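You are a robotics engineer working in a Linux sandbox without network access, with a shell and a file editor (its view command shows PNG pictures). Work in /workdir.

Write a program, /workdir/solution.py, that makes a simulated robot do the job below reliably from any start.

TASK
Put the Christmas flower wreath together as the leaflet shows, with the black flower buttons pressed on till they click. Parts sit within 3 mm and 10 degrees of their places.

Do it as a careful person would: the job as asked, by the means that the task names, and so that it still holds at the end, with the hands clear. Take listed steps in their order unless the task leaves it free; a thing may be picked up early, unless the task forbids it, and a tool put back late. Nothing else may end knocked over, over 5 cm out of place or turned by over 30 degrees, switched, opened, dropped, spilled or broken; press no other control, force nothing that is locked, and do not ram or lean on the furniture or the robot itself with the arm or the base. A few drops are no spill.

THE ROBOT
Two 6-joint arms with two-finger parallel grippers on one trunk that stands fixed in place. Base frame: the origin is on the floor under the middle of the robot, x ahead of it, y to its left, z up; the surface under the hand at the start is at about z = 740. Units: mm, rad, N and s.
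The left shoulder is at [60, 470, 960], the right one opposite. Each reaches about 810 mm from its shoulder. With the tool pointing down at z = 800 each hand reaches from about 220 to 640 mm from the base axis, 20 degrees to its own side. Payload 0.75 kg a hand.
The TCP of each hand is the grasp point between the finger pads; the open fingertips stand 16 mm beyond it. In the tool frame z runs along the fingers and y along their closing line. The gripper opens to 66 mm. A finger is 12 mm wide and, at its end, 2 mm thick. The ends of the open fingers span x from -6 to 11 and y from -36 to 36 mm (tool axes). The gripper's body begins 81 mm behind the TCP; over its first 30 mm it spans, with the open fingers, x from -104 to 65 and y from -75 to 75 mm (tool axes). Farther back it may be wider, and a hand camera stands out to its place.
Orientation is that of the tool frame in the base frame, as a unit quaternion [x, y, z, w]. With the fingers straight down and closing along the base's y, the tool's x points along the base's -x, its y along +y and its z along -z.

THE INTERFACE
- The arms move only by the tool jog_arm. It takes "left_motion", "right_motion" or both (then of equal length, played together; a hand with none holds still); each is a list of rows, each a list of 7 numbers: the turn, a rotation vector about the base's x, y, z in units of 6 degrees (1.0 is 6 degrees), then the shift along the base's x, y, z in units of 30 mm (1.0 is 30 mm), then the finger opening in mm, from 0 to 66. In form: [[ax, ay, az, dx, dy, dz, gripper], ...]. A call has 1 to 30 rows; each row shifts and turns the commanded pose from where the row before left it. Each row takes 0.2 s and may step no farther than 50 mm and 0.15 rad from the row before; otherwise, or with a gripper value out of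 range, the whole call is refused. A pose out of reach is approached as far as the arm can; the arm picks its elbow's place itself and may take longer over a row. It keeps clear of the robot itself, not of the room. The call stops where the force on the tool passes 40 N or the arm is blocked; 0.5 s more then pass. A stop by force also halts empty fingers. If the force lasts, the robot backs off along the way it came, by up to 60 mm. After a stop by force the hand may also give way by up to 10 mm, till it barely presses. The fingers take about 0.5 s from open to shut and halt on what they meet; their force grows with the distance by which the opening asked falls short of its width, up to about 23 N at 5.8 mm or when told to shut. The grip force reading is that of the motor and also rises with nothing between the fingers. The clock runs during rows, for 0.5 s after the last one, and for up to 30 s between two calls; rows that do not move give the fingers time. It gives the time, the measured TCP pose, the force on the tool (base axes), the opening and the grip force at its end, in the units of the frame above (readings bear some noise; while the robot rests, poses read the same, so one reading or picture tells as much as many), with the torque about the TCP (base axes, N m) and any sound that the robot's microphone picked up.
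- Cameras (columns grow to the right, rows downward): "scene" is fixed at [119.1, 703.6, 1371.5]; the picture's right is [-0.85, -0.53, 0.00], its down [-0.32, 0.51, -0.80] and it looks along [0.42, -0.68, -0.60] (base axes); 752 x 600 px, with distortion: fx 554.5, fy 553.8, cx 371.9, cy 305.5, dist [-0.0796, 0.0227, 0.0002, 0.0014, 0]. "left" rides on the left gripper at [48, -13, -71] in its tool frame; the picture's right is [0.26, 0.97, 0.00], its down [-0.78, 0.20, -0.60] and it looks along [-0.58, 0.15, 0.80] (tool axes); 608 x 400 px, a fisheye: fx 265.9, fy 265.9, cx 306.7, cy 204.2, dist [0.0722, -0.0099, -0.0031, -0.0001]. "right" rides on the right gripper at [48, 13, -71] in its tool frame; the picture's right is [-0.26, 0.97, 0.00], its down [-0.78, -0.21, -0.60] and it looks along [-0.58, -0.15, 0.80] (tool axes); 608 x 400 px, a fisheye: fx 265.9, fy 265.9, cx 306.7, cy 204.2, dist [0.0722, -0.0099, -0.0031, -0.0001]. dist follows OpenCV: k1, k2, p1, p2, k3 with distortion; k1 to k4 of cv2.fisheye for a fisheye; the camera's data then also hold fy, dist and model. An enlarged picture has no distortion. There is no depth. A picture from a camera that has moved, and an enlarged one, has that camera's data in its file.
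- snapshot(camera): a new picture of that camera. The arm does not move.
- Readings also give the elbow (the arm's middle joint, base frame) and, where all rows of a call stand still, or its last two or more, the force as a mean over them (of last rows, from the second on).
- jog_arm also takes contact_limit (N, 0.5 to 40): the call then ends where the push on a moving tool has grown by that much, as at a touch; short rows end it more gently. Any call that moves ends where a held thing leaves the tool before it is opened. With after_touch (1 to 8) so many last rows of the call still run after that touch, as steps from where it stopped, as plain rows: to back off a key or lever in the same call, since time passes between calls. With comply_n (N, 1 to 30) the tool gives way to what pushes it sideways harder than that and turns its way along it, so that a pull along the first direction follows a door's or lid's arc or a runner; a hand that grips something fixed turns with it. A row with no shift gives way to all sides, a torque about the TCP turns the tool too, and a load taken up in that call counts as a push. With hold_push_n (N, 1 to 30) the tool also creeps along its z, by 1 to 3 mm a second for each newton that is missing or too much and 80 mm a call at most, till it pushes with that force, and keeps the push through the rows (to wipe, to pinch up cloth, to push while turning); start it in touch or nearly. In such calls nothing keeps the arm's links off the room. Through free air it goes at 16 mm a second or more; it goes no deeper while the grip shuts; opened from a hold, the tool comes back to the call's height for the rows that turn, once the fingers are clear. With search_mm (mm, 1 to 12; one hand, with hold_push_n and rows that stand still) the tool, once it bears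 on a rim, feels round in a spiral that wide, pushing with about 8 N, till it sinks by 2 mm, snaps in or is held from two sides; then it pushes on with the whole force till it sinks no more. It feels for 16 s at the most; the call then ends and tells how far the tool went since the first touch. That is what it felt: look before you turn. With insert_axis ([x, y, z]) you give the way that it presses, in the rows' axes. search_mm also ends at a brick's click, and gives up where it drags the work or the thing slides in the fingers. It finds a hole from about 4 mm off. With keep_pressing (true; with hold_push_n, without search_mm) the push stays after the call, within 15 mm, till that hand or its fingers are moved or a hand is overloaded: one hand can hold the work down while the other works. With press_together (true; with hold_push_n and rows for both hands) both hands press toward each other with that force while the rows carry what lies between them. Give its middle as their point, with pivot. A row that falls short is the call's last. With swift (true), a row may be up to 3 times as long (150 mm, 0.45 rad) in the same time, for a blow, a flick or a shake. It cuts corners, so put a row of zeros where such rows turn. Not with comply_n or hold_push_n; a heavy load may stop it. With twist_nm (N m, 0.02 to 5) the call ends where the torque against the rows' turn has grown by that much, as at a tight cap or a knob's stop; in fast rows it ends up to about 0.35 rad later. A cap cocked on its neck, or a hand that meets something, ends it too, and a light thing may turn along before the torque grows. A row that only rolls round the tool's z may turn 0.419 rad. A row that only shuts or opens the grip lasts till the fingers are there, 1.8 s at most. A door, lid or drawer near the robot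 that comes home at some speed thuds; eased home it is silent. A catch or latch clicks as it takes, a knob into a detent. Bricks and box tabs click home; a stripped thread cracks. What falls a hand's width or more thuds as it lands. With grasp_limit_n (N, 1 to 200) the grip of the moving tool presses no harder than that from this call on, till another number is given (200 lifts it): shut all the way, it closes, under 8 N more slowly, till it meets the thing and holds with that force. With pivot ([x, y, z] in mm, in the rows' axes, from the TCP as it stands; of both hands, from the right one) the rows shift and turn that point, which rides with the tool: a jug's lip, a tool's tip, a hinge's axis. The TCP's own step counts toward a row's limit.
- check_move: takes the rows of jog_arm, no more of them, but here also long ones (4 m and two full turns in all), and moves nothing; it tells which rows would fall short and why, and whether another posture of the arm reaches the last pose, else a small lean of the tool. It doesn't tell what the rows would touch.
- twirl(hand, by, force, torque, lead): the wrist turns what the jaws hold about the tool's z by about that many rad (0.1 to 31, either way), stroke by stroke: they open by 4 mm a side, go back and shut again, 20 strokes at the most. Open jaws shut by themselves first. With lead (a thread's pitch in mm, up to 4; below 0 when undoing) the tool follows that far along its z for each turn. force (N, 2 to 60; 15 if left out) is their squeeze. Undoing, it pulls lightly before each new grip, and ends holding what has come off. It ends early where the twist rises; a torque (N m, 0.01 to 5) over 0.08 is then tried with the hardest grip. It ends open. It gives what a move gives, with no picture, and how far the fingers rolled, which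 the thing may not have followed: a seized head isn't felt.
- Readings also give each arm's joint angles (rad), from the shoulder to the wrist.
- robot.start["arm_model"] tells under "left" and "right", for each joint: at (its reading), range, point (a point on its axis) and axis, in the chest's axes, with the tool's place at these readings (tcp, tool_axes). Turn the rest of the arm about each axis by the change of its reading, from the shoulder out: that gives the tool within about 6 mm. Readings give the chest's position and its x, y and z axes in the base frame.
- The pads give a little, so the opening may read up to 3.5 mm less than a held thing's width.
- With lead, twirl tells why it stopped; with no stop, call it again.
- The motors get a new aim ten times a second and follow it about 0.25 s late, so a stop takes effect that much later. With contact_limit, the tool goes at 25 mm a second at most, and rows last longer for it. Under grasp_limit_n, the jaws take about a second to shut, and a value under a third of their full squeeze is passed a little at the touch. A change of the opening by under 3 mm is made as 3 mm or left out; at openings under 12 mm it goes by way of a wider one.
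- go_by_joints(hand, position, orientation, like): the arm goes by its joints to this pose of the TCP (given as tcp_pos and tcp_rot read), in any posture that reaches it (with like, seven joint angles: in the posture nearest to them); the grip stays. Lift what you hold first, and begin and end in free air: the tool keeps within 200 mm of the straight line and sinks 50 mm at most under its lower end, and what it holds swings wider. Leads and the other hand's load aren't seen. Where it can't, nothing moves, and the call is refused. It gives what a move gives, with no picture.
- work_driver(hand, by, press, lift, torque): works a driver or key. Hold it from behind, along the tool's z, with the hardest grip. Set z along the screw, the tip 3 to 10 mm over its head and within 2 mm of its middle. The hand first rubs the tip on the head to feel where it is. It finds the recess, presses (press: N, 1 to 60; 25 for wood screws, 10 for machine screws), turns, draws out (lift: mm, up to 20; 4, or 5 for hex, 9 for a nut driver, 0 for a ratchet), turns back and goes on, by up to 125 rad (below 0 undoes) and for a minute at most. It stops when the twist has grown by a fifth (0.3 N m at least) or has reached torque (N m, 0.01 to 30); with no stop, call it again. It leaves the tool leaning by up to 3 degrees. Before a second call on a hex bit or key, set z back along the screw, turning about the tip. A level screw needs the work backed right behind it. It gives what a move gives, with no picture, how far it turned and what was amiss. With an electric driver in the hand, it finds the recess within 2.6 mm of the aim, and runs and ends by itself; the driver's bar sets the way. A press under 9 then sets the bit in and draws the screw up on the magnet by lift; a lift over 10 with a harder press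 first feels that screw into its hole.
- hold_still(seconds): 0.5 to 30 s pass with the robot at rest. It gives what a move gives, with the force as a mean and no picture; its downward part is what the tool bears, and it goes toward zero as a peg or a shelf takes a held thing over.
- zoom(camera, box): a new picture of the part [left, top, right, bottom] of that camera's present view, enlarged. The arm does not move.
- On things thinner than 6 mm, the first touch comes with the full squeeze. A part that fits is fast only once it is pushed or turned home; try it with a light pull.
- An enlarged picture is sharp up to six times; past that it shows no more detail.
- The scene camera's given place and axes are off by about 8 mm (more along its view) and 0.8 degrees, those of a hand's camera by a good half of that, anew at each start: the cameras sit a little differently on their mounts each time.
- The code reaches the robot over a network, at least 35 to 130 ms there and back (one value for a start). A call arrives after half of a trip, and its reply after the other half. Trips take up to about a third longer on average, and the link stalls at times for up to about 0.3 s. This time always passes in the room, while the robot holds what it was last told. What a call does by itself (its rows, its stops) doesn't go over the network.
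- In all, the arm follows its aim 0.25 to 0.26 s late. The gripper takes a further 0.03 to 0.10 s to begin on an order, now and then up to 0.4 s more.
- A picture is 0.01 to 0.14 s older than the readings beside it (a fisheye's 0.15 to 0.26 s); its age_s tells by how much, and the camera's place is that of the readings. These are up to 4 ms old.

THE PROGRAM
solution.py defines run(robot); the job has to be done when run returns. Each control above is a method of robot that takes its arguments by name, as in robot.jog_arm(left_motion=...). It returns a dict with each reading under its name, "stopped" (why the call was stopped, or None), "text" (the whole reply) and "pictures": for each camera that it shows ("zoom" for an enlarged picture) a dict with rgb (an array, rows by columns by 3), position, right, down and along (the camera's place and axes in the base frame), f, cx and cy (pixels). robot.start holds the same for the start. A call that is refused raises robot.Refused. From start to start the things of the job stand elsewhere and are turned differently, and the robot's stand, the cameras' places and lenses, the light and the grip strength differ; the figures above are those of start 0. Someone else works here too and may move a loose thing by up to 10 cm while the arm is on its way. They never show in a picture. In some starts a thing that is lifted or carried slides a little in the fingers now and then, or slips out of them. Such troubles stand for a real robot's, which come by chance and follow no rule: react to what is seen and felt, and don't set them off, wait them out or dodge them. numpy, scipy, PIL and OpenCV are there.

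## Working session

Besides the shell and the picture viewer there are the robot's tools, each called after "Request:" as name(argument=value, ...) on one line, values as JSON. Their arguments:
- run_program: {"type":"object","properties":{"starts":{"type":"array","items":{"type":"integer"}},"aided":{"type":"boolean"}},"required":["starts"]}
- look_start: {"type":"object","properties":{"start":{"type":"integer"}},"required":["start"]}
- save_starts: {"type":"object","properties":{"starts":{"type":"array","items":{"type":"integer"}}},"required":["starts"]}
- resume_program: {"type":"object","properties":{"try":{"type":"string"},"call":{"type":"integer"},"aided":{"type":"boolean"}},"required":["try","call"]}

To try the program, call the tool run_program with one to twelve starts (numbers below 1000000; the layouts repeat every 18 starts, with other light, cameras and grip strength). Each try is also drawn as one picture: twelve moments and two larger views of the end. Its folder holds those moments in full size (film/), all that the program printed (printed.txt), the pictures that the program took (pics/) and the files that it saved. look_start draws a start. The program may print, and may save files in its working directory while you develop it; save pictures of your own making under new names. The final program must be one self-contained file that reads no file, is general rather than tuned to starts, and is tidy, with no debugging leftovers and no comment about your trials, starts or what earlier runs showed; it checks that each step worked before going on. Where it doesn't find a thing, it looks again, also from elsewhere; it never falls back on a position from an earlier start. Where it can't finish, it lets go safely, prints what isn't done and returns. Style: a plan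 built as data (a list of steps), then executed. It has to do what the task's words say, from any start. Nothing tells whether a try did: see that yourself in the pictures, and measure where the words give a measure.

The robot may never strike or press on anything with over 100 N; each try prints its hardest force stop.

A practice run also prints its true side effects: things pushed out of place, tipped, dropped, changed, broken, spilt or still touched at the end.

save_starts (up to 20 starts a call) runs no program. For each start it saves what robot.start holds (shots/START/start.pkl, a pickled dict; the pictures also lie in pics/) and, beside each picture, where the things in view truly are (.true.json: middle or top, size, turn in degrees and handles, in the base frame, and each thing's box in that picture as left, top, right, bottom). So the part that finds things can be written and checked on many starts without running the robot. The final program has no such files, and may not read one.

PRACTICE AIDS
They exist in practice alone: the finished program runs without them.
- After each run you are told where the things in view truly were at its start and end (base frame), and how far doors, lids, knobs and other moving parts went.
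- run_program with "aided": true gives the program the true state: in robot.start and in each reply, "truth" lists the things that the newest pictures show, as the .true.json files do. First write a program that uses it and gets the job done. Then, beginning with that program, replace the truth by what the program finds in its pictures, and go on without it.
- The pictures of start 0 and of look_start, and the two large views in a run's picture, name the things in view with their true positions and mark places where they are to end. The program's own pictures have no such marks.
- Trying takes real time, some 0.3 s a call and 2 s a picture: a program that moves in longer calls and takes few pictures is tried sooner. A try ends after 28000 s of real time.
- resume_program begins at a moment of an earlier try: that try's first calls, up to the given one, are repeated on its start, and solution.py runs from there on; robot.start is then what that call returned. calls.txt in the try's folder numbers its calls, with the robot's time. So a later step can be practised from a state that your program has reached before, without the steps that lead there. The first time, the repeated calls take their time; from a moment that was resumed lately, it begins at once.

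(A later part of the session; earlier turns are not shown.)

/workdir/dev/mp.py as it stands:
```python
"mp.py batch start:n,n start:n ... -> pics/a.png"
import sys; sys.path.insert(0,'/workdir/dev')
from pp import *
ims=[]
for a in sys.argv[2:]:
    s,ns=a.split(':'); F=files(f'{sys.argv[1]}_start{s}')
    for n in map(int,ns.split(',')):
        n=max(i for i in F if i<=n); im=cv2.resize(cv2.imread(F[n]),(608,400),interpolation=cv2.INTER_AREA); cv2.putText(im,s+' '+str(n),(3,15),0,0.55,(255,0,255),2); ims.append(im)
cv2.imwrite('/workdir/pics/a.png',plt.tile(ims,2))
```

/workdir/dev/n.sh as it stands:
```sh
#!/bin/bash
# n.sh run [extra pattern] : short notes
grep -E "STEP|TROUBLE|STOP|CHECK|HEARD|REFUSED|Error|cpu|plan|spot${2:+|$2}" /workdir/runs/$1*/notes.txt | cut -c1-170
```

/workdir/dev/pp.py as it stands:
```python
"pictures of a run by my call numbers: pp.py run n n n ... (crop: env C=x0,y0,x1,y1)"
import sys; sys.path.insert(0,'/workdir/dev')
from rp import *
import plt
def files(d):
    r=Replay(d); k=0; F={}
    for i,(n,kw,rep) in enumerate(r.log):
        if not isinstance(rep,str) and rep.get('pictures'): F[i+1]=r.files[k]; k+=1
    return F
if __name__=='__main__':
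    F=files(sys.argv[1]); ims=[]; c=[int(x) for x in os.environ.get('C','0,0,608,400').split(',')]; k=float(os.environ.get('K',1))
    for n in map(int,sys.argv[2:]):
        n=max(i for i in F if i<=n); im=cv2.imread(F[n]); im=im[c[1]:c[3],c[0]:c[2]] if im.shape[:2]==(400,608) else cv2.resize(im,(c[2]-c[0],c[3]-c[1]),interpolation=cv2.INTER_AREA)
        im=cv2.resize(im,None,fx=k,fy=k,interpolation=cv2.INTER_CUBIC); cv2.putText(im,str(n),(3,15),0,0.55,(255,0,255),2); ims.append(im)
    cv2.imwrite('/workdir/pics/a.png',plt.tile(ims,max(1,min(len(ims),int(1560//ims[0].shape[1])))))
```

Request:
run_program(starts=[414,415,416,419,420,421,423,425,426,427,428,430])

```text
start 414: the program ran to its end; ended at 1672 s after 1028 calls; force stops 0; side effects: none; picture: runs/047_start414/film.png
truly, at the start (base frame, mm): wreath ring middle [527.0, -50.0, 759.0], turned -88.0 degrees; wooden leaf pair middle [363.0, 386.0, 760.0], turned -171.0 degrees; pink wooden flower middle [541.0, 350.0, 760.0], turned 99.0 degrees; holly collar middle [369.0, -314.0, 761.0], turned 131.0 degrees; red battery candle middle [535.0, -248.0, 794.0], turned 101.0 degrees; wooden leaf pair middle [373.0, 323.0, 760.0], turned -171.0 degrees; orange wooden flower middle [455.0, 402.0, 760.0], turned 124.0 degrees; holly collar middle [388.0, -412.0, 761.0], turned 131.0 degrees; red battery candle middle [545.0, -303.0, 794.0], turned 101.0 degrees; wooden leaf pair middle [383.0, 260.0, 760.0], turned -171.0 degrees; teal wooden flower middle [475.0, 275.0, 760.0], turned 149.0 degrees; holly collar middle [458.0, -297.0, 761.0], turned 131.0 degrees; red battery candle middle [556.0, -358.0, 794.0], turned 101.0 degrees; wooden leaf pair middle [393.0, 196.0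, 760.0], turned -171.0 degrees; yellow wooden flower middle [559.0, 222.0, 760.0], turned 174.0 degrees; holly collar middle [476.0, -395.0, 761.0], turned 131.0 degrees
truly, at the end (base frame, mm): wreath ring middle [434.0, -74.0, 759.0], turned -56.0 degrees; wooden leaf pair middle [389.0, 13.0, 758.0], turned 174.0 degrees; pink wooden flower middle [361.0, -122.0, 766.0], turned -147.0 degrees; holly collar middle [424.0, -163.0, 759.0], turned -101.0 degrees; red battery candle middle [424.0, -163.0, 801.0], turned 89.0 degrees; wooden leaf pair middle [363.0, -122.0, 758.0], turned 84.0 degrees; orange wooden flower middle [498.0, -150.0, 766.0], turned -56.0 degrees; holly collar middle [462.0, 27.0, 759.0], turned 80.0 degrees; red battery candle middle [538.0, -87.0, 801.0], turned 118.0 degrees; wooden leaf pair middle [523.0, -15.0, 758.0], turned -96.0 degrees; teal wooden flower middle [523.0, -16.0, 766.0], turned -110.0 degrees; holly collar middle [348.0, -50.0, 759.0], turned 169.0 degrees; red battery candle middle [348.0, -49.0, 801.0], turned 74.0 degrees; wooden leaf pair middle [497.0, -149.0, 758.0], turned -6.0 degrees; yellow wooden flower middle [388.0, 12.0, 766.0], turned -164.0 degrees; holly collar middle [538.0, -88.0, 759.0], turned -131.0 degrees
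The wreath is complete.

start 415: the program ran to its end; ended at 1378 s after 917 calls; force stops 0; side effects: none; picture: runs/047_start415/film.png
truly, at the start (base frame, mm): wreath ring middle [434.0, 46.0, 759.0], turned -87.0 degrees; wooden leaf pair middle [305.0, 444.0, 760.0], turned -176.0 degrees; pink wooden flower middle [480.0, 395.0, 760.0], turned 94.0 degrees; holly collar middle [355.0, -251.0, 761.0], turned 133.0 degrees; red battery candle middle [517.0, -177.0, 794.0], turned 103.0 degrees; wooden leaf pair middle [310.0, 380.0, 760.0], turned -176.0 degrees; orange wooden flower middle [398.0, 453.0, 760.0], turned 119.0 degrees; holly collar middle [379.0, -349.0, 761.0], turned 133.0 degrees; red battery candle middle [531.0, -232.0, 794.0], turned 103.0 degrees; wooden leaf pair middle [315.0, 317.0, 760.0], turned -176.0 degrees; teal wooden flower middle [408.0, 325.0, 760.0], turned 144.0 degrees; holly collar middle [443.0, -230.0, 761.0], turned 133.0 degrees; red battery candle middle [544.0, -286.0, 794.0], turned 103.0 degrees; wooden leaf pair middle [320.0, 253.0, 760.0], turned -176.0 degrees; yellow wooden flower middle [488.0, 266.0, 760.0], turned 169.0 degrees; holly collar middle [466.0, -328.0, 761.0], turned 133.0 degrees
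truly, at the end (base frame, mm): wreath ring middle [365.0, -36.0, 759.0], turned -40.0 degrees; wooden leaf pair middle [297.0, 34.0, 758.0], turned -170.0 degrees; pink wooden flower middle [311.0, -101.0, 766.0], turned 14.0 degrees; holly collar middle [363.0, 69.0, 759.0], turned -25.0 degrees; red battery candle middle [380.0, -124.0, 801.0], turned 80.0 degrees; wooden leaf pair middle [310.0, -102.0, 758.0], turned 103.0 degrees; orange wooden flower middle [447.0, -90.0, 766.0], turned -40.0 degrees; holly collar middle [469.0, -19.0, 759.0], turned 5.0 degrees; red battery candle middle [275.0, -36.0, 801.0], turned 94.0 degrees; wooden leaf pair middle [434.0, 47.0, 758.0], turned 100.0 degrees; teal wooden flower middle [435.0, 49.0, 766.0], turned 51.0 degrees; holly collar middle [380.0, -124.0, 759.0], turned 155.0 degrees; red battery candle middle [468.0, -19.0, 801.0], turned 109.0 degrees; wooden leaf pair middle [446.0, -90.0, 758.0], turned 10.0 degrees; yellow wooden flower middle [296.0, 33.0, 766.0], turned -148.0 degrees; holly collar middle [275.0, -36.0, 759.0], turned -174.0 degrees
The wreath is complete.

start 416: the program ran to its end; ended at 2533 s after 1414 calls; force stops 0; side effects: wr leaves0 on the floor; picture: runs/047_start416/film.png
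truly, at the start (base frame, mm): wreath ring middle [488.0, -1.0, 759.0], turned -93.0 degrees; wooden leaf pair middle [355.0, 399.0, 760.0], turned -180.0 degrees; pink wooden flower middle [525.0, 337.0, 760.0], turned 90.0 degrees; holly collar middle [335.0, -240.0, 761.0], turned 119.0 degrees; red battery candle middle [510.0, -210.0, 794.0], turned 89.0 degrees; wooden leaf pair middle [355.0, 335.0, 760.0], turned -180.0 degrees; orange wooden flower middle [448.0, 400.0, 760.0], turned 115.0 degrees; holly collar middle [332.0, -340.0, 761.0], turned 119.0 degrees; red battery candle middle [509.0, -266.0, 794.0], turned 89.0 degrees; wooden leaf pair middle [355.0, 271.0, 760.0], turned -180.0 degrees; teal wooden flower middle [448.0, 272.0, 760.0], turned 140.0 degrees; holly collar middle [425.0, -242.0, 761.0], turned 119.0 degrees; red battery candle middle [508.0, -322.0, 794.0], turned 89.0 degrees; wooden leaf pair middle [355.0, 207.0, 760.0], turned -180.0 degrees; yellow wooden flower middle [523.0, 207.0, 760.0], turned 165.0 degrees; holly collar middle [422.0, -342.0, 761.0], turned 119.0 degrees
truly, at the end (base frame, mm): 
Stopped, because no loose leaf pair is to be seen.
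Not mounted: a leaf pair
Not mounted: pink flower
Not mounted: orange flower
Not mounted: teal flower
Not mounted: yellow flower
Not mounted: a button
Not mounted: a button
Not mounted: a button
Not mounted: a button
Not mounted: a collar
Not mounted: a collar
Not mounted: a collar
Not mounted: a collar
Not mounted: a candle
Not mounted: a candle
Not mounted: a candle
Not mounted: a candle

start 419: the program ran to its end; ended at 1293 s after 891 calls; force stops 0; side effects: none; picture: runs/047_start419/film.png
truly, at the start (base frame, mm): wreath ring middle [427.0, 84.0, 759.0], turned 178.0 degrees; wooden leaf pair middle [330.0, 554.0, 760.0], turned 178.0 degrees; pink wooden flower middle [497.0, 485.0, 760.0], turned 88.0 degrees; holly collar middle [329.0, -156.0, 761.0], turned 124.0 degrees; red battery candle middle [501.0, -110.0, 794.0], turned 94.0 degrees; wooden leaf pair middle [327.0, 490.0, 760.0], turned 178.0 degrees; orange wooden flower middle [423.0, 552.0, 760.0], turned 113.0 degrees; holly collar middle [336.0, -255.0, 761.0], turned 124.0 degrees; red battery candle middle [505.0, -166.0, 794.0], turned 94.0 degrees; wooden leaf pair middle [325.0, 426.0, 760.0], turned 178.0 degrees; teal wooden flower middle [418.0, 424.0, 760.0], turned 138.0 degrees; holly collar middle [419.0, -149.0, 761.0], turned 124.0 degrees; red battery candle middle [509.0, -222.0, 794.0], turned 94.0 degrees; wooden leaf pair middle [323.0, 362.0, 760.0], turned 178.0 degrees; yellow wooden flower middle [491.0, 356.0, 760.0], turned 163.0 degrees; holly collar middle [426.0, -249.0, 761.0], turned 124.0 degrees
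truly, at the end (base frame, mm): wreath ring middle [380.0, 55.0, 759.0], turned 108.0 degrees; wooden leaf pair middle [277.0, 22.0, 758.0], turned 68.0 degrees; pink wooden flower middle [463.0, 80.0, 766.0], turned -53.0 degrees; holly collar middle [283.0, 96.0, 759.0], turned 94.0 degrees; red battery candle middle [283.0, 96.0, 801.0], turned 110.0 degrees; wooden leaf pair middle [462.0, 81.0, 758.0], turned 68.0 degrees; orange wooden flower middle [339.0, 143.0, 766.0], turned -115.0 degrees; holly collar middle [325.0, -34.0, 759.0], turned 64.0 degrees; red battery candle middle [455.0, 7.0, 801.0], turned 125.0 degrees; wooden leaf pair middle [340.0, 144.0, 758.0], turned -23.0 degrees; teal wooden flower middle [278.0, 24.0, 766.0], turned 54.0 degrees; holly collar middle [414.0, 137.0, 759.0], turned -117.0 degrees; red battery candle middle [414.0, 138.0, 801.0], turned 5.0 degrees; wooden leaf pair middle [399.0, -41.0, 758.0], turned 158.0 degrees; yellow wooden flower middle [398.0, -40.0, 766.0], turned 145.0 degrees; holly collar middle [456.0, 7.0, 759.0], turned -146.0 degrees
The wreath is complete.

start 420: the program ran to its end; ended at 1502 s after 989 calls; force stops 0; side effects: none; picture: runs/047_start420/film.png
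truly, at the start (base frame, mm): wreath ring middle [441.0, 91.0, 759.0], turned -88.0 degrees; wooden leaf pair middle [318.0, 514.0, 760.0], turned 179.0 degrees; pink wooden flower middle [487.0, 448.0, 760.0], turned 89.0 degrees; holly collar middle [363.0, -131.0, 761.0], turned 118.0 degrees; red battery candle middle [540.0, -105.0, 794.0], turned 88.0 degrees; wooden leaf pair middle [317.0, 450.0, 760.0], turned 179.0 degrees; orange wooden flower middle [411.0, 514.0, 760.0], turned 114.0 degrees; holly collar middle [359.0, -231.0, 761.0], turned 118.0 degrees; red battery candle middle [537.0, -161.0, 794.0], turned 88.0 degrees; wooden leaf pair middle [316.0, 386.0, 760.0], turned 179.0 degrees; teal wooden flower middle [408.0, 385.0, 760.0], turned 139.0 degrees; holly collar middle [453.0, -135.0, 761.0], turned 118.0 degrees; red battery candle middle [535.0, -217.0, 794.0], turned 88.0 degrees; wooden leaf pair middle [315.0, 322.0, 760.0], turned 179.0 degrees; yellow wooden flower middle [483.0, 319.0, 760.0], turned 164.0 degrees; holly collar middle [449.0, -235.0, 761.0], turned 118.0 degrees
truly, at the end (base frame, mm): wreath ring middle [391.0, 87.0, 759.0], turned 47.0 degrees; wooden leaf pair middle [454.0, 28.0, 758.0], turned -170.0 degrees; pink wooden flower middle [454.0, 30.0, 766.0], turned 101.0 degrees; holly collar middle [379.0, 191.0, 759.0], turned -28.0 degrees; red battery candle middle [286.0, 90.0, 801.0], turned 119.0 degrees; wooden leaf pair middle [317.0, 23.0, 758.0], turned -83.0 degrees; orange wooden flower middle [447.0, 165.0, 766.0], turned -169.0 degrees; holly collar middle [286.0, 91.0, 759.0], turned 62.0 degrees; red battery candle middle [480.0, 98.0, 801.0], turned -165.0 degrees; wooden leaf pair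 middle [312.0, 160.0, 758.0], turned -173.0 degrees; teal wooden flower middle [311.0, 161.0, 766.0], turned 137.0 degrees; holly collar middle [480.0, 98.0, 759.0], turned -118.0 degrees; red battery candle middle [387.0, -3.0, 801.0], turned -152.0 degrees; wooden leaf pair middle [449.0, 165.0, 758.0], turned 97.0 degrees; yellow wooden flower middle [318.0, 21.0, 766.0], turned -64.0 degrees; holly collar middle [387.0, -2.0, 759.0], turned 93.0 degrees
The wreath is complete.

start 421: the program ran to its end; ended at 1524 s after 1063 calls; force stops 0; side effects: none; picture: runs/047_start421/film.png
truly, at the start (base frame, mm): wreath ring middle [479.0, 57.0, 759.0], turned 16.0 degrees; wooden leaf pair middle [412.0, 479.0, 760.0], turned 178.0 degrees; pink wooden flower middle [580.0, 411.0, 760.0], turned 88.0 degrees; holly collar middle [391.0, -186.0, 761.0], turned 120.0 degrees; red battery candle middle [566.0, -151.0, 794.0], turned 90.0 degrees; wooden leaf pair middle [410.0, 415.0, 760.0], turned 178.0 degrees; orange wooden flower middle [505.0, 477.0, 760.0], turned 113.0 degrees; holly collar middle [392.0, -286.0, 761.0], turned 120.0 degrees; red battery candle middle [566.0, -207.0, 794.0], turned 90.0 degrees; wooden leaf pair middle [407.0, 351.0, 760.0], turned 178.0 degrees; teal wooden flower middle [500.0, 349.0, 760.0], turned 138.0 degrees; holly collar middle [481.0, -185.0, 761.0], turned 120.0 degrees; red battery candle middle [566.0, -263.0, 794.0], turned 90.0 degrees; wooden leaf pair middle [405.0, 287.0, 760.0], turned 178.0 degrees; yellow wooden flower middle [573.0, 282.0, 760.0], turned 163.0 degrees; holly collar middle [482.0, -285.0, 761.0], turned 120.0 degrees
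truly, at the end (base frame, mm): wreath ring middle [435.0, 27.0, 759.0], turned -47.0 degrees; wooden leaf pair middle [377.0, 105.0, 758.0], turned 3.0 degrees; pink wooden flower middle [371.0, -31.0, 766.0], turned 152.0 degrees; holly collar middle [447.0, 131.0, 759.0], turned 27.0 degrees; red battery candle middle [346.0, 38.0, 801.0], turned 118.0 degrees; wooden leaf pair middle [515.0, 100.0, 758.0], turned 93.0 degrees; orange wooden flower middle [509.0, -39.0, 766.0], turned -118.0 degrees; holly collar middle [540.0, 30.0, 759.0], turned -62.0 degrees; red battery candle middle [540.0, 30.0, 801.0], turned -166.0 degrees; wooden leaf pair middle [509.0, -37.0, 758.0], turned 3.0 degrees; teal wooden flower middle [516.0, 101.0, 766.0], turned 44.0 degrees; holly collar middle [439.0, -63.0, 759.0], turned 148.0 degrees; red battery candle middle [440.0, -63.0, 801.0], turned -121.0 degrees; wooden leaf pair middle [372.0, -32.0, 758.0], turned -87.0 degrees; yellow wooden flower middle [376.0, 104.0, 766.0], turned -155.0 degrees; holly collar middle [346.0, 38.0, 759.0], turned 58.0 degrees
The wreath is complete.

start 423: the program ran to its end; ended at 1717 s after 1144 calls; force stops 0; side effects: none; picture: runs/047_start423/film.png
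truly, at the start (base frame, mm): wreath ring middle [528.0, -56.0, 759.0], turned -83.0 degrees; wooden leaf pair middle [367.0, 381.0, 760.0], turned -173.0 degrees; pink wooden flower middle [543.0, 339.0, 760.0], turned 97.0 degrees; holly collar middle [386.0, -290.0, 761.0], turned 117.0 degrees; red battery candle middle [562.0, -263.0, 794.0], turned 87.0 degrees; wooden leaf pair middle [374.0, 318.0, 760.0], turned -173.0 degrees; orange wooden flower middle [460.0, 393.0, 760.0], turned 122.0 degrees; holly collar middle [381.0, -389.0, 761.0], turned 117.0 degrees; red battery candle middle [559.0, -319.0, 794.0], turned 87.0 degrees; wooden leaf pair middle [382.0, 254.0, 760.0], turned -173.0 degrees; teal wooden flower middle [474.0, 266.0, 760.0], turned 147.0 degrees; holly collar middle [475.0, -294.0, 761.0], turned 117.0 degrees; red battery candle middle [557.0, -375.0, 794.0], turned 87.0 degrees; wooden leaf pair middle [389.0, 191.0, 760.0], turned -173.0 degrees; yellow wooden flower middle [556.0, 210.0, 760.0], turned 172.0 degrees; holly collar middle [471.0, -393.0, 761.0], turned 117.0 degrees
truly, at the end (base frame, mm): wreath ring middle [421.0, -80.0, 759.0], turned -37.0 degrees; wooden leaf pair middle [350.0, -13.0, 758.0], turned 13.0 degrees; pink wooden flower middle [369.0, -151.0, 766.0], turned -127.0 degrees; holly collar middle [414.0, 24.0, 759.0], turned 98.0 degrees; red battery candle middle [332.0, -85.0, 801.0], turned 170.0 degrees; wooden leaf pair middle [486.0, 6.0, 758.0], turned 103.0 degrees; orange wooden flower middle [507.0, -131.0, 766.0], turned -38.0 degrees; holly collar middle [524.0, -58.0, 759.0], turned -57.0 degrees; red battery candle middle [442.0, -168.0, 801.0], turned 112.0 degrees; wooden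 leaf pair middle [506.0, -130.0, 758.0], turned 14.0 degrees; teal wooden flower middle [487.0, 4.0, 766.0], turned -92.0 degrees; holly collar middle [441.0, -167.0, 759.0], turned 158.0 degrees; red battery candle middle [414.0, 25.0, 801.0], turned 96.0 degrees; wooden leaf pair middle [370.0, -149.0, 758.0], turned -76.0 degrees; yellow wooden flower middle [350.0, -14.0, 766.0], turned -144.0 degrees; holly collar middle [332.0, -85.0, 759.0], turned 68.0 degrees
The wreath is complete.

start 425: the program ran to its end; ended at 1284 s after 887 calls; force stops 0; side effects: none; picture: runs/047_start425/film.png
truly, at the start (base frame, mm): wreath ring middle [438.0, 83.0, 759.0], turned -92.0 degrees; wooden leaf pair middle [324.0, 537.0, 760.0], turned -175.0 degrees; pink wooden flower middle [498.0, 489.0, 760.0], turned 95.0 degrees; holly collar middle [359.0, -138.0, 761.0], turned 119.0 degrees; red battery candle middle [534.0, -106.0, 794.0], turned 89.0 degrees; wooden leaf pair middle [329.0, 473.0, 760.0], turned -175.0 degrees; orange wooden flower middle [416.0, 546.0, 760.0], turned 120.0 degrees; holly collar middle [358.0, -238.0, 761.0], turned 119.0 degrees; red battery candle middle [534.0, -162.0, 794.0], turned 89.0 degrees; wooden leaf pair middle [334.0, 409.0, 760.0], turned -175.0 degrees; teal wooden flower middle [427.0, 418.0, 760.0], turned 145.0 degrees; holly collar middle [449.0, -139.0, 761.0], turned 119.0 degrees; red battery candle middle [533.0, -218.0, 794.0], turned 89.0 degrees; wooden leaf pair middle [340.0, 345.0, 760.0], turned -175.0 degrees; yellow wooden flower middle [508.0, 360.0, 760.0], turned 170.0 degrees; holly collar middle [448.0, -239.0, 761.0], turned 119.0 degrees
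truly, at the end (base frame, mm): wreath ring middle [378.0, 138.0, 759.0], turned -139.0 degrees; wooden leaf pair middle [458.0, 193.0, 758.0], turned 91.0 degrees; pink wooden flower middle [322.0, 202.0, 766.0], turned -84.0 degrees; holly collar middle [378.0, 33.0, 759.0], turned 147.0 degrees; red battery candle middle [377.0, 33.0, 801.0], turned 115.0 degrees; wooden leaf pair middle [322.0, 203.0, 758.0], turned 1.0 degrees; orange wooden flower middle [313.0, 66.0, 766.0], turned 5.0 degrees; holly collar middle [481.0, 123.0, 759.0], turned -125.0 degrees; red battery candle middle [392.0, 227.0, 801.0], turned 6.0 degrees; wooden leaf pair middle [448.0, 56.0, 758.0], turned 1.0 degrees; teal wooden flower middle [449.0, 55.0, 766.0], turned -46.0 degrees; holly collar middle [392.0, 226.0, 759.0], turned -34.0 degrees; red battery candle middle [288.0, 137.0, 801.0], turned -7.0 degrees; wooden leaf pair middle [311.0, 66.0, 758.0], turned -89.0 degrees; yellow wooden flower middle [458.0, 194.0, 766.0], turned 114.0 degrees; red battery candle middle [481.0, 123.0, 801.0], turned -90.0 degrees
The wreath is complete.

start 426: the program ran to its end; ended at 1699 s after 1151 calls; force stops 1, the hardest at 42 N; side effects: none; picture: runs/047_start426/film.png
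truly, at the start (base frame, mm): wreath ring middle [540.0, -39.0, 759.0], turned 84.0 degrees; wooden leaf pair middle [432.0, 373.0, 760.0], turned 175.0 degrees; pink wooden flower middle [595.0, 295.0, 760.0], turned 85.0 degrees; holly collar middle [373.0, -304.0, 761.0], turned 127.0 degrees; red battery candle middle [543.0, -250.0, 794.0], turned 97.0 degrees; wooden leaf pair middle [426.0, 309.0, 760.0], turned 175.0 degrees; orange wooden flower middle [525.0, 366.0, 760.0], turned 110.0 degrees; holly collar middle [385.0, -403.0, 761.0], turned 127.0 degrees; red battery candle middle [549.0, -305.0, 794.0], turned 97.0 degrees; wooden leaf pair middle [420.0, 245.0, 760.0], turned 175.0 degrees; teal wooden flower middle [512.0, 238.0, 760.0], turned 135.0 degrees; holly collar middle [462.0, -293.0, 761.0], turned 127.0 degrees; red battery candle middle [556.0, -361.0, 794.0], turned 97.0 degrees; wooden leaf pair middle [414.0, 182.0, 760.0], turned 175.0 degrees; yellow wooden flower middle [581.0, 166.0, 760.0], turned 160.0 degrees; holly collar middle [474.0, -393.0, 761.0], turned 127.0 degrees
truly, at the end (base frame, mm): wreath ring middle [420.0, -92.0, 759.0], turned -37.0 degrees; wooden leaf pair middle [485.0, -6.0, 758.0], turned -77.0 degrees; pink wooden flower middle [366.0, -160.0, 766.0], turned 161.0 degrees; holly collar middle [414.0, 13.0, 759.0], turned 98.0 degrees; red battery candle middle [330.0, -96.0, 801.0], turned 61.0 degrees; wooden leaf pair middle [503.0, -142.0, 758.0], turned 13.0 degrees; orange wooden flower middle [504.0, -143.0, 766.0], turned -37.0 degrees; holly collar middle [522.0, -70.0, 759.0], turned -54.0 degrees; red battery candle middle [439.0, -179.0, 801.0], turned 46.0 degrees; wooden leaf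 pair middle [349.0, -24.0, 758.0], turned 11.0 degrees; teal wooden flower middle [486.0, -4.0, 766.0], turned 53.0 degrees; holly collar middle [439.0, -179.0, 759.0], turned 158.0 degrees; red battery candle middle [413.0, 13.0, 801.0], turned 105.0 degrees; wooden leaf pair middle [368.0, -161.0, 758.0], turned -77.0 degrees; yellow wooden flower middle [347.0, -25.0, 766.0], turned -144.0 degrees; holly collar middle [331.0, -96.0, 759.0], turned 68.0 degrees
The wreath is complete.

start 427: the program ran to its end; ended at 1332 s after 896 calls; force stops 0; side effects: none; picture: runs/047_start427/film.png
truly, at the start (base frame, mm): wreath ring middle [426.0, -63.0, 759.0], turned -93.0 degrees; wooden leaf pair middle [314.0, 375.0, 760.0], turned 174.0 degrees; pink wooden flower middle [477.0, 295.0, 760.0], turned 84.0 degrees; holly collar middle [306.0, -292.0, 761.0], turned 119.0 degrees; red battery candle middle [482.0, -260.0, 794.0], turned 89.0 degrees; wooden leaf pair middle [308.0, 311.0, 760.0], turned 174.0 degrees; orange wooden flower middle [407.0, 367.0, 760.0], turned 109.0 degrees; holly collar middle [305.0, -392.0, 761.0], turned 119.0 degrees; red battery candle middle [481.0, -316.0, 794.0], turned 89.0 degrees; wooden leaf pair middle [301.0, 247.0, 760.0], turned 174.0 degrees; teal wooden flower middle [393.0, 239.0, 760.0], turned 134.0 degrees; holly collar middle [396.0, -293.0, 761.0], turned 119.0 degrees; red battery candle middle [481.0, -372.0, 794.0], turned 89.0 degrees; wooden leaf pair middle [295.0, 184.0, 760.0], turned 174.0 degrees; yellow wooden flower middle [462.0, 167.0, 760.0], turned 159.0 degrees; holly collar middle [395.0, -393.0, 761.0], turned 119.0 degrees
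truly, at the end (base frame, mm): wreath ring middle [355.0, -57.0, 759.0], turned 10.0 degrees; wooden leaf pair middle [336.0, 49.0, 758.0], turned 150.0 degrees; pink wooden flower middle [371.0, -141.0, 766.0], turned 64.0 degrees; holly collar middle [409.0, 33.0, 759.0], turned -125.0 degrees; red battery candle middle [298.0, -126.0, 801.0], turned 10.0 degrees; wooden leaf pair middle [258.0, -64.0, 758.0], turned 59.0 degrees; orange wooden flower middle [450.0, -30.0, 766.0], turned 10.0 degrees; holly collar middle [432.0, -102.0, 759.0], turned -35.0 degrees; red battery candle middle [432.0, -102.0, 801.0], turned 40.0 degrees; wooden leaf pair middle [449.0, -30.0, 758.0], turned 61.0 degrees; teal wooden flower middle [337.0, 47.0, 766.0], turned -44.0 degrees; holly collar middle [273.0, 9.0, 759.0], turned -155.0 degrees; red battery candle middle [273.0, 9.0, 801.0], turned 82.0 degrees; wooden leaf pair middle [370.0, -142.0, 758.0], turned 151.0 degrees; yellow wooden flower middle [257.0, -65.0, 766.0], turned -98.0 degrees; holly collar middle [297.0, -126.0, 759.0], turned 175.0 degrees
The wreath is complete.

start 428: the program ran to its end; ended at 1203 s after 842 calls; force stops 0; side effects: none; picture: runs/047_start428/film.png
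truly, at the start (base frame, mm): wreath ring middle [513.0, 59.0, 759.0], turned 178.0 degrees; wooden leaf pair middle [341.0, 486.0, 760.0], turned -179.0 degrees; pink wooden flower middle [512.0, 427.0, 760.0], turned 91.0 degrees; holly collar middle [313.0, -178.0, 761.0], turned 117.0 degrees; red battery candle middle [489.0, -152.0, 794.0], turned 87.0 degrees; wooden leaf pair middle [342.0, 422.0, 760.0], turned -179.0 degrees; orange wooden flower middle [434.0, 489.0, 760.0], turned 116.0 degrees; holly collar middle [308.0, -278.0, 761.0], turned 117.0 degrees; red battery candle middle [487.0, -208.0, 794.0], turned 87.0 degrees; wooden leaf pair middle [344.0, 358.0, 760.0], turned -179.0 degrees; teal wooden flower middle [436.0, 361.0, 760.0], turned 141.0 degrees; holly collar middle [403.0, -182.0, 761.0], turned 117.0 degrees; red battery candle middle [484.0, -264.0, 794.0], turned 87.0 degrees; wooden leaf pair middle [345.0, 294.0, 760.0], turned -179.0 degrees; yellow wooden flower middle [513.0, 298.0, 760.0], turned 166.0 degrees; holly collar middle [398.0, -282.0, 761.0], turned 117.0 degrees
truly, at the end (base frame, mm): wreath ring middle [380.0, 32.0, 759.0], turned 20.0 degrees; wooden leaf pair middle [468.0, 75.0, 758.0], turned -110.0 degrees; pink wooden flower middle [409.0, -47.0, 766.0], turned 74.0 degrees; holly collar middle [335.0, -45.0, 759.0], turned -175.0 degrees; red battery candle middle [335.0, -45.0, 801.0], turned 50.0 degrees; wooden leaf pair middle [285.0, 10.0, 758.0], turned -111.0 degrees; orange wooden flower middle [469.0, 76.0, 766.0], turned 19.0 degrees; holly collar middle [464.0, 1.0, 759.0], turned 154.0 degrees; red battery candle middle [289.0, 84.0, 801.0], turned 95.0 degrees; wooden leaf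 pair middle [409.0, -49.0, 758.0], turned 160.0 degrees; teal wooden flower middle [343.0, 135.0, 766.0], turned 111.0 degrees; holly collar middle [418.0, 130.0, 759.0], turned 5.0 degrees; red battery candle middle [465.0, 1.0, 801.0], turned 109.0 degrees; wooden leaf pair middle [344.0, 134.0, 758.0], turned 160.0 degrees; yellow wooden flower middle [285.0, 8.0, 766.0], turned -90.0 degrees; holly collar middle [289.0, 84.0, 759.0], turned -25.0 degrees
The wreath is complete.

start 430: the program ran to its end; ended at 1501 s after 997 calls; force stops 0; side effects: none; picture: runs/047_start430/film.png
truly, at the start (base frame, mm): wreath ring middle [459.0, 77.0, 759.0], turned 84.0 degrees; wooden leaf pair middle [400.0, 476.0, 760.0], turned -180.0 degrees; pink wooden flower middle [570.0, 414.0, 760.0], turned 90.0 degrees; holly collar middle [371.0, -191.0, 761.0], turned 121.0 degrees; red battery candle middle [545.0, -154.0, 794.0], turned 91.0 degrees; wooden leaf pair middle [400.0, 412.0, 760.0], turned -180.0 degrees; orange wooden flower middle [493.0, 478.0, 760.0], turned 115.0 degrees; holly collar middle [373.0, -291.0, 761.0], turned 121.0 degrees; red battery candle middle [546.0, -210.0, 794.0], turned 91.0 degrees; wooden leaf pair middle [400.0, 348.0, 760.0], turned -180.0 degrees; teal wooden flower middle [493.0, 349.0, 760.0], turned 140.0 degrees; holly collar middle [461.0, -190.0, 761.0], turned 121.0 degrees; red battery candle middle [547.0, -266.0, 794.0], turned 91.0 degrees; wooden leaf pair middle [400.0, 284.0, 760.0], turned -180.0 degrees; yellow wooden flower middle [568.0, 285.0, 760.0], turned 165.0 degrees; holly collar middle [463.0, -290.0, 761.0], turned 121.0 degrees
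truly, at the end (base frame, mm): wreath ring middle [432.0, 8.0, 759.0], turned -83.0 degrees; wooden leaf pair middle [539.0, 22.0, 758.0], turned -123.0 degrees; pink wooden flower middle [348.0, -4.0, 766.0], turned -29.0 degrees; holly collar middle [366.0, 69.0, 759.0], turned -38.0 degrees; red battery candle middle [383.0, -67.0, 801.0], turned 81.0 degrees; wooden leaf pair middle [455.0, -86.0, 758.0], turned -33.0 degrees; orange wooden flower middle [455.0, -88.0, 766.0], turned -84.0 degrees; holly collar middle [503.0, 86.0, 759.0], turned -8.0 degrees; red battery candle middle [366.0, 69.0, 801.0], turned 127.0 degrees; wooden leaf pair middle [431.0, 105.0, 758.0], turned 147.0 degrees; teal wooden flower middle [540.0, 22.0, 766.0], turned 9.0 degrees; holly collar middle [519.0, -49.0, 759.0], turned 142.0 degrees; red battery candle middle [519.0, -50.0, 801.0], turned 83.0 degrees; wooden leaf pair middle [346.0, -2.0, 758.0], turned 57.0 degrees; yellow wooden flower middle [429.0, 106.0, 766.0], turned 168.0 degrees; holly collar middle [383.0, -67.0, 759.0], turned -128.0 degrees
The wreath is complete.
```

```bash
cd /workdir; dev/n.sh 047_start416 'pose cost|see |gap|bears|set down|at grip' | head -60; for s in 414 415 419 420 421 423 425 426 427 428 430; do echo "== $s"; grep -E 'TROUBLE|STOP|REFUSED|Error' runs/047_start$s/notes.txt | cut -c1-130; done
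```

```text
[59 84] plan -14.60 0 3.99 71 -8.39 left [ 7.99  0.47 -0.79]
[62 89] TROUBLE the ring has been moved
[73 105] STEP leaf pair None [ -0.  -97.5   0.    0.    0.  -40. ] 521.19
[73 105] pose cost 0.40 None
[76 111] see [352.63 403.17 760.75  -0.48   0.38  -0.41] 0.81 [0.22 0.14 0.56 0.02 0.01 0.  ]
[76 111] pose cost 0.39 None
[80 119] at grip [0.66 0.08 1.33] [ 0.1  -0.36 -0.21] 0.80
[81 120] gap 19.50
[85 127] held [ 0.58  0.16 -0.31  0.69 -0.36 -0.25] 0.71 gap 19.50
[91 140] held [ 0.57  0.15 -0.27  0.74 -0.36 -0.25] 0.77 gap 19.50
[95 148] held [ 0.58  0.16 -0.27  0.78 -0.47 -0.26] 0.77 gap 19.50
[101 155] held [ 0.59  0.2  -0.33  0.91 -0.54 -0.2 ] 0.71 gap 19.50
[104 158] CHECK leaf pair [ 0.17 -0.26  0.69  0.03 -0.24  0.28] 0.74 149
[104 158] STEP leaf pair None [97.5  0.   0.   0.   0.  50. ] 535.04
[104 158] pose cost 0.44 None
[107 162] see [354.57 342.27 756.67   0.18  -0.18  -0.54] 0.78 [0.25 0.16 0.62 0.02 0.01 0.  ]
[107 162] pose cost 0.42 None
[111 170] at grip [-1.56  1.17  0.89] [-0.24 -0.16 -0.04] 0.78
[112 172] gap 19.50
[116 180] held [-1.25  0.14 -0.46  0.22  0.18  0.11] 0.76 gap 19.50
[122 193] held [-1.24  0.13 -0.45 -0.18  0.21  0.16] 0.84 gap 19.50
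[128 200] held [-1.26  0.16 -0.49  0.02  0.07  0.14] 0.72 gap 19.50
[131 203] CHECK leaf pair [-0.23 -0.23  0.2   0.41  0.27  0.28] 0.77 152
[146 222] plan -30.73 0 4.62 507 -26.63 left [32.24 -6.96  1.83]
[151 232] band gap 51.50
[158 241] HEARD thud, thud
[164 247] plan -38.12 1 7 86 -32.94 left [0.   0.   1.05]
[171 265] band gap 51.50
[180 274] plan -39.99 2 7 0 inf None 0
[180 274] STEP leaf pair None [ -97.5    0.     0.     0.     0.  -130. ] 492.32
[180 274] pose cost 0.60 None
[183 280] see [355.69 280.64 755.63   0.1   -0.09  -0.78] 0.78 [0.19 0.15 0.51 0.02 0.01 0.  ]
[183 280] pose cost 0.58 None
[186 286] at grip [-0.65  1.63  0.3 ] [0.09 0.13 0.11] 0.80
[187 287] gap 19.50
[191 295] held [-0.55  0.16 -1.12  0.2   0.44  0.49] 0.78 gap 19.50
[197 308] held [-0.58  0.13 -1.07  0.12  0.5   0.51] 0.84 gap 19.50
[201 316] held [-0.57  0.14 -1.09  0.08  0.5   0.54] 0.84 gap 19.50
[207 324] held [-0.59  0.16 -1.13  0.14  0.43  0.56] 0.73 gap 19.50
[210 326] CHECK leaf pair [-0.2  -0.09 -0.05  0.61  0.29  0.25] 0.75 150
[210 326] STEP leaf pair None [  0.   97.5   0.    0.    0.  140. ] 512.85
[210 326] pose cost 0.75 None
[213 333] see [357.8  217.93 755.9    0.42  -0.04  -0.54] 0.79 [0.2  0.15 0.54 0.02 0.01 0.  ]
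[213 333] pose cost 0.73 None
[215 336] at grip [-1.63  0.57 -0.06] [-0.11  0.12  0.14] 0.83
[216 338] gap 19.50
[220 343] held [-1.59  0.14 -1.63  0.28  0.15  0.19] 0.75 gap 19.50
[224 351] held [-1.62  0.14 -1.5   0.3   0.22  0.23] 0.78 gap 19.50
[230 358] held [-1.63  0.14 -1.55  0.02  0.21  0.24] 0.72 gap 19.50
[233 361] CHECK leaf pair [ 0.15  0.29  0.65 -0.47 -0.24  0.23] 0.78 152
[236 364] CHECK leaf pair [-1.18  1.13 -0.84 -0.1  -0.21 -2.72] 0.22 12
[236 364] CHECK leaf pair [-0.24  0.01  0.53 -0.14  0.1  -2.  ] 0.56 72
[236 364] CHECK leaf pair [-0.06 -0.18 -0.29  0.01  0.79  0.75] 0.57 83
[236 364] CHECK leaf pair [-0.01  0.4   0.31 -0.15 -0.22  0.29] 0.70 158
[239 368] CHECK leaf pair [ 0.14  0.23  0.2  -0.   -0.02 -2.5 ] 0.08 18
[242 370] CHECK leaf pair [-0.61  0.13  0.26 -0.11 -0.24 -6.71] 0.08 9
[245 373] CHECK leaf pair [-1.16  1.61 -0.51 -0.02  0.25  3.31] 0.08 16
[245 373] TROUBLE the leaf pair does not sit in its place
[262 402] CHECK leaf pair [-0.46 -0.08  0.44 -0.56  0.14 -1.97] 0.58 118
[262 402] CHECK leaf pair [-0.5   0.01 -0.94  0.02 -0.03  0.72] 0.64 70
== 414
[912 1476] TROUBLE the hand was stopped on its way down
== 415
[427 648] TROUBLE the button is not where it was
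== 419
== 420
[360 524] TROUBLE the hand was stopped on its way down
== 421
== 423
== 425
== 426
[631 902] STOP jog_arm stopped in row 2 (left hand): the force on the tool passed its limit at 42 N (the readings are from after t
[716 1038] TROUBLE the hand was stopped on its way down
== 427
[307 444] STOP jog_arm None ['left hand out of reach, approached as far as the arm can']
[309 445] STOP jog_arm None ['left hand out of reach, approached as far as the arm can']
== 428
== 430
```

```bash
cd /workdir; awk -F'[][ ]' '$2>=146 && $2<=172' runs/047_start416/notes.txt | cut -c1-170; python3 dev/mp.py 047 416:149,153,155,157,159,161; sed -n 149,164p runs/047_start416/calls.txt
```

```text
[146 222] ring [420.18  -3.01 752.56   0.14   0.1  178.14] q 0.71 281 marks 89 174 [0.69 0.19 1.07 0.5  0.44 0.31]
[146 222] plan -30.73 0 4.62 507 -26.63 left [32.24 -6.96  1.83]
[149 228] ring [413.8   -5.03 755.19   0.08   0.1  177.71] q 0.93 153 marks 55 65 [0.18 0.1  0.22 0.2  0.3  0.2 ]
[150 231] land [-0.54 -0.61 -1.96  0.89  2.08  4.16] [-0.35  0.48 -1.    1.19  0.63 -0.71]
[151 232] band gap 51.50
[152 234] slid [ 406.72   -2.72  753.44    0.27    0.35 -161.74] [ 407.45   -3.41 -161.29] 51.50
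[153 234] ring [ 406.54   -1.94  754.53   -0.31    0.36 -162.13] q 0.82 101 marks 46 64 [0.19 0.06 0.38 0.31 0.2  0.17]
[154 237] slid [ 400.84   -1.95  753.85    0.23    0.09 -140.53] [ 401.06   -1.77 -140.29] 51.50
[155 237] ring [ 400.18   -2.14  754.6    -0.48    0.52 -141.48] q 0.84 102 marks 46 64 [0.16 0.09 0.37 0.32 0.16 0.16]
[156 239] slid [ 394.68   -0.38  753.28    0.13    0.27 -119.71] [ 394.67   -0.12 -119.29] 51.50
[157 239] ring [ 394.04   -0.79  753.59   -0.65    0.58 -120.77] q 0.82 97 marks 44 64 [0.14 0.15 0.4  0.33 0.21 0.18]
[158 241] HEARD thud, thud
[158 241] slid [387.64   2.06 753.3    0.23   0.37 -98.97] [388.28   1.53 -98.29] 51.50
[159 241] ring [387.34   1.49 753.46  -0.66   0.61 -99.52] q 0.83 97 marks 43 64 [0.09 0.2  0.41 0.29 0.27 0.19]
[160 244] slid [382.6    4.11 752.52   0.44   0.23 -77.81] [381.9    3.18 -77.29] 51.50
[161 244] ring [382.47   3.67 752.45  -0.78   0.48 -78.6 ] q 0.79 93 marks 41 64 [0.06 0.2  0.35 0.22 0.29 0.19]
[164 247] ring [381.39   2.27 752.46  -0.64   0.52 -78.58] q 0.84 161 marks 51 77 [0.08 0.19 0.22 0.3  0.19 0.2 ]
[164 247] plan -38.12 1 7 86 -32.94 left [0.   0.   1.05]
[168 258] ring [378.55   1.03 754.62  -0.37  -0.37 -78.51] q 0.72 288 marks 84 183 [0.09 0.07 0.11 0.12 0.18 0.13]
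[169 261] land [ 1.09  1.46  3.01  4.35  0.55 -0.35] [-0.57  0.24 -1.78  1.55  1.46  0.95]
[170 264] land [ 0.28  0.33  0.49 -5.9  -2.93 -2.09] [-0.13  0.82 -0.58  3.28  1.67  0.81]
[171 265] band gap 51.50
[172 266] slid [379.1    2.27 752.29   0.41  -0.2  -58.74] [378.29   1.29 -58.51] 51.50
149 228.0 s snapshot
150 230.7 s jog_arm
151 232.5 s jog_arm
152 234.5 s jog_arm
153 234.6 s snapshot
154 236.8 s jog_arm
155 236.8 s snapshot
156 239.0 s jog_arm
157 239.1 s snapshot
158 241.2 s jog_arm
159 241.3 s snapshot
160 243.5 s jog_arm
161 243.6 s snapshot
162 245.2 s jog_arm
163 246.9 s jog_arm
164 247.0 s snapshot
```

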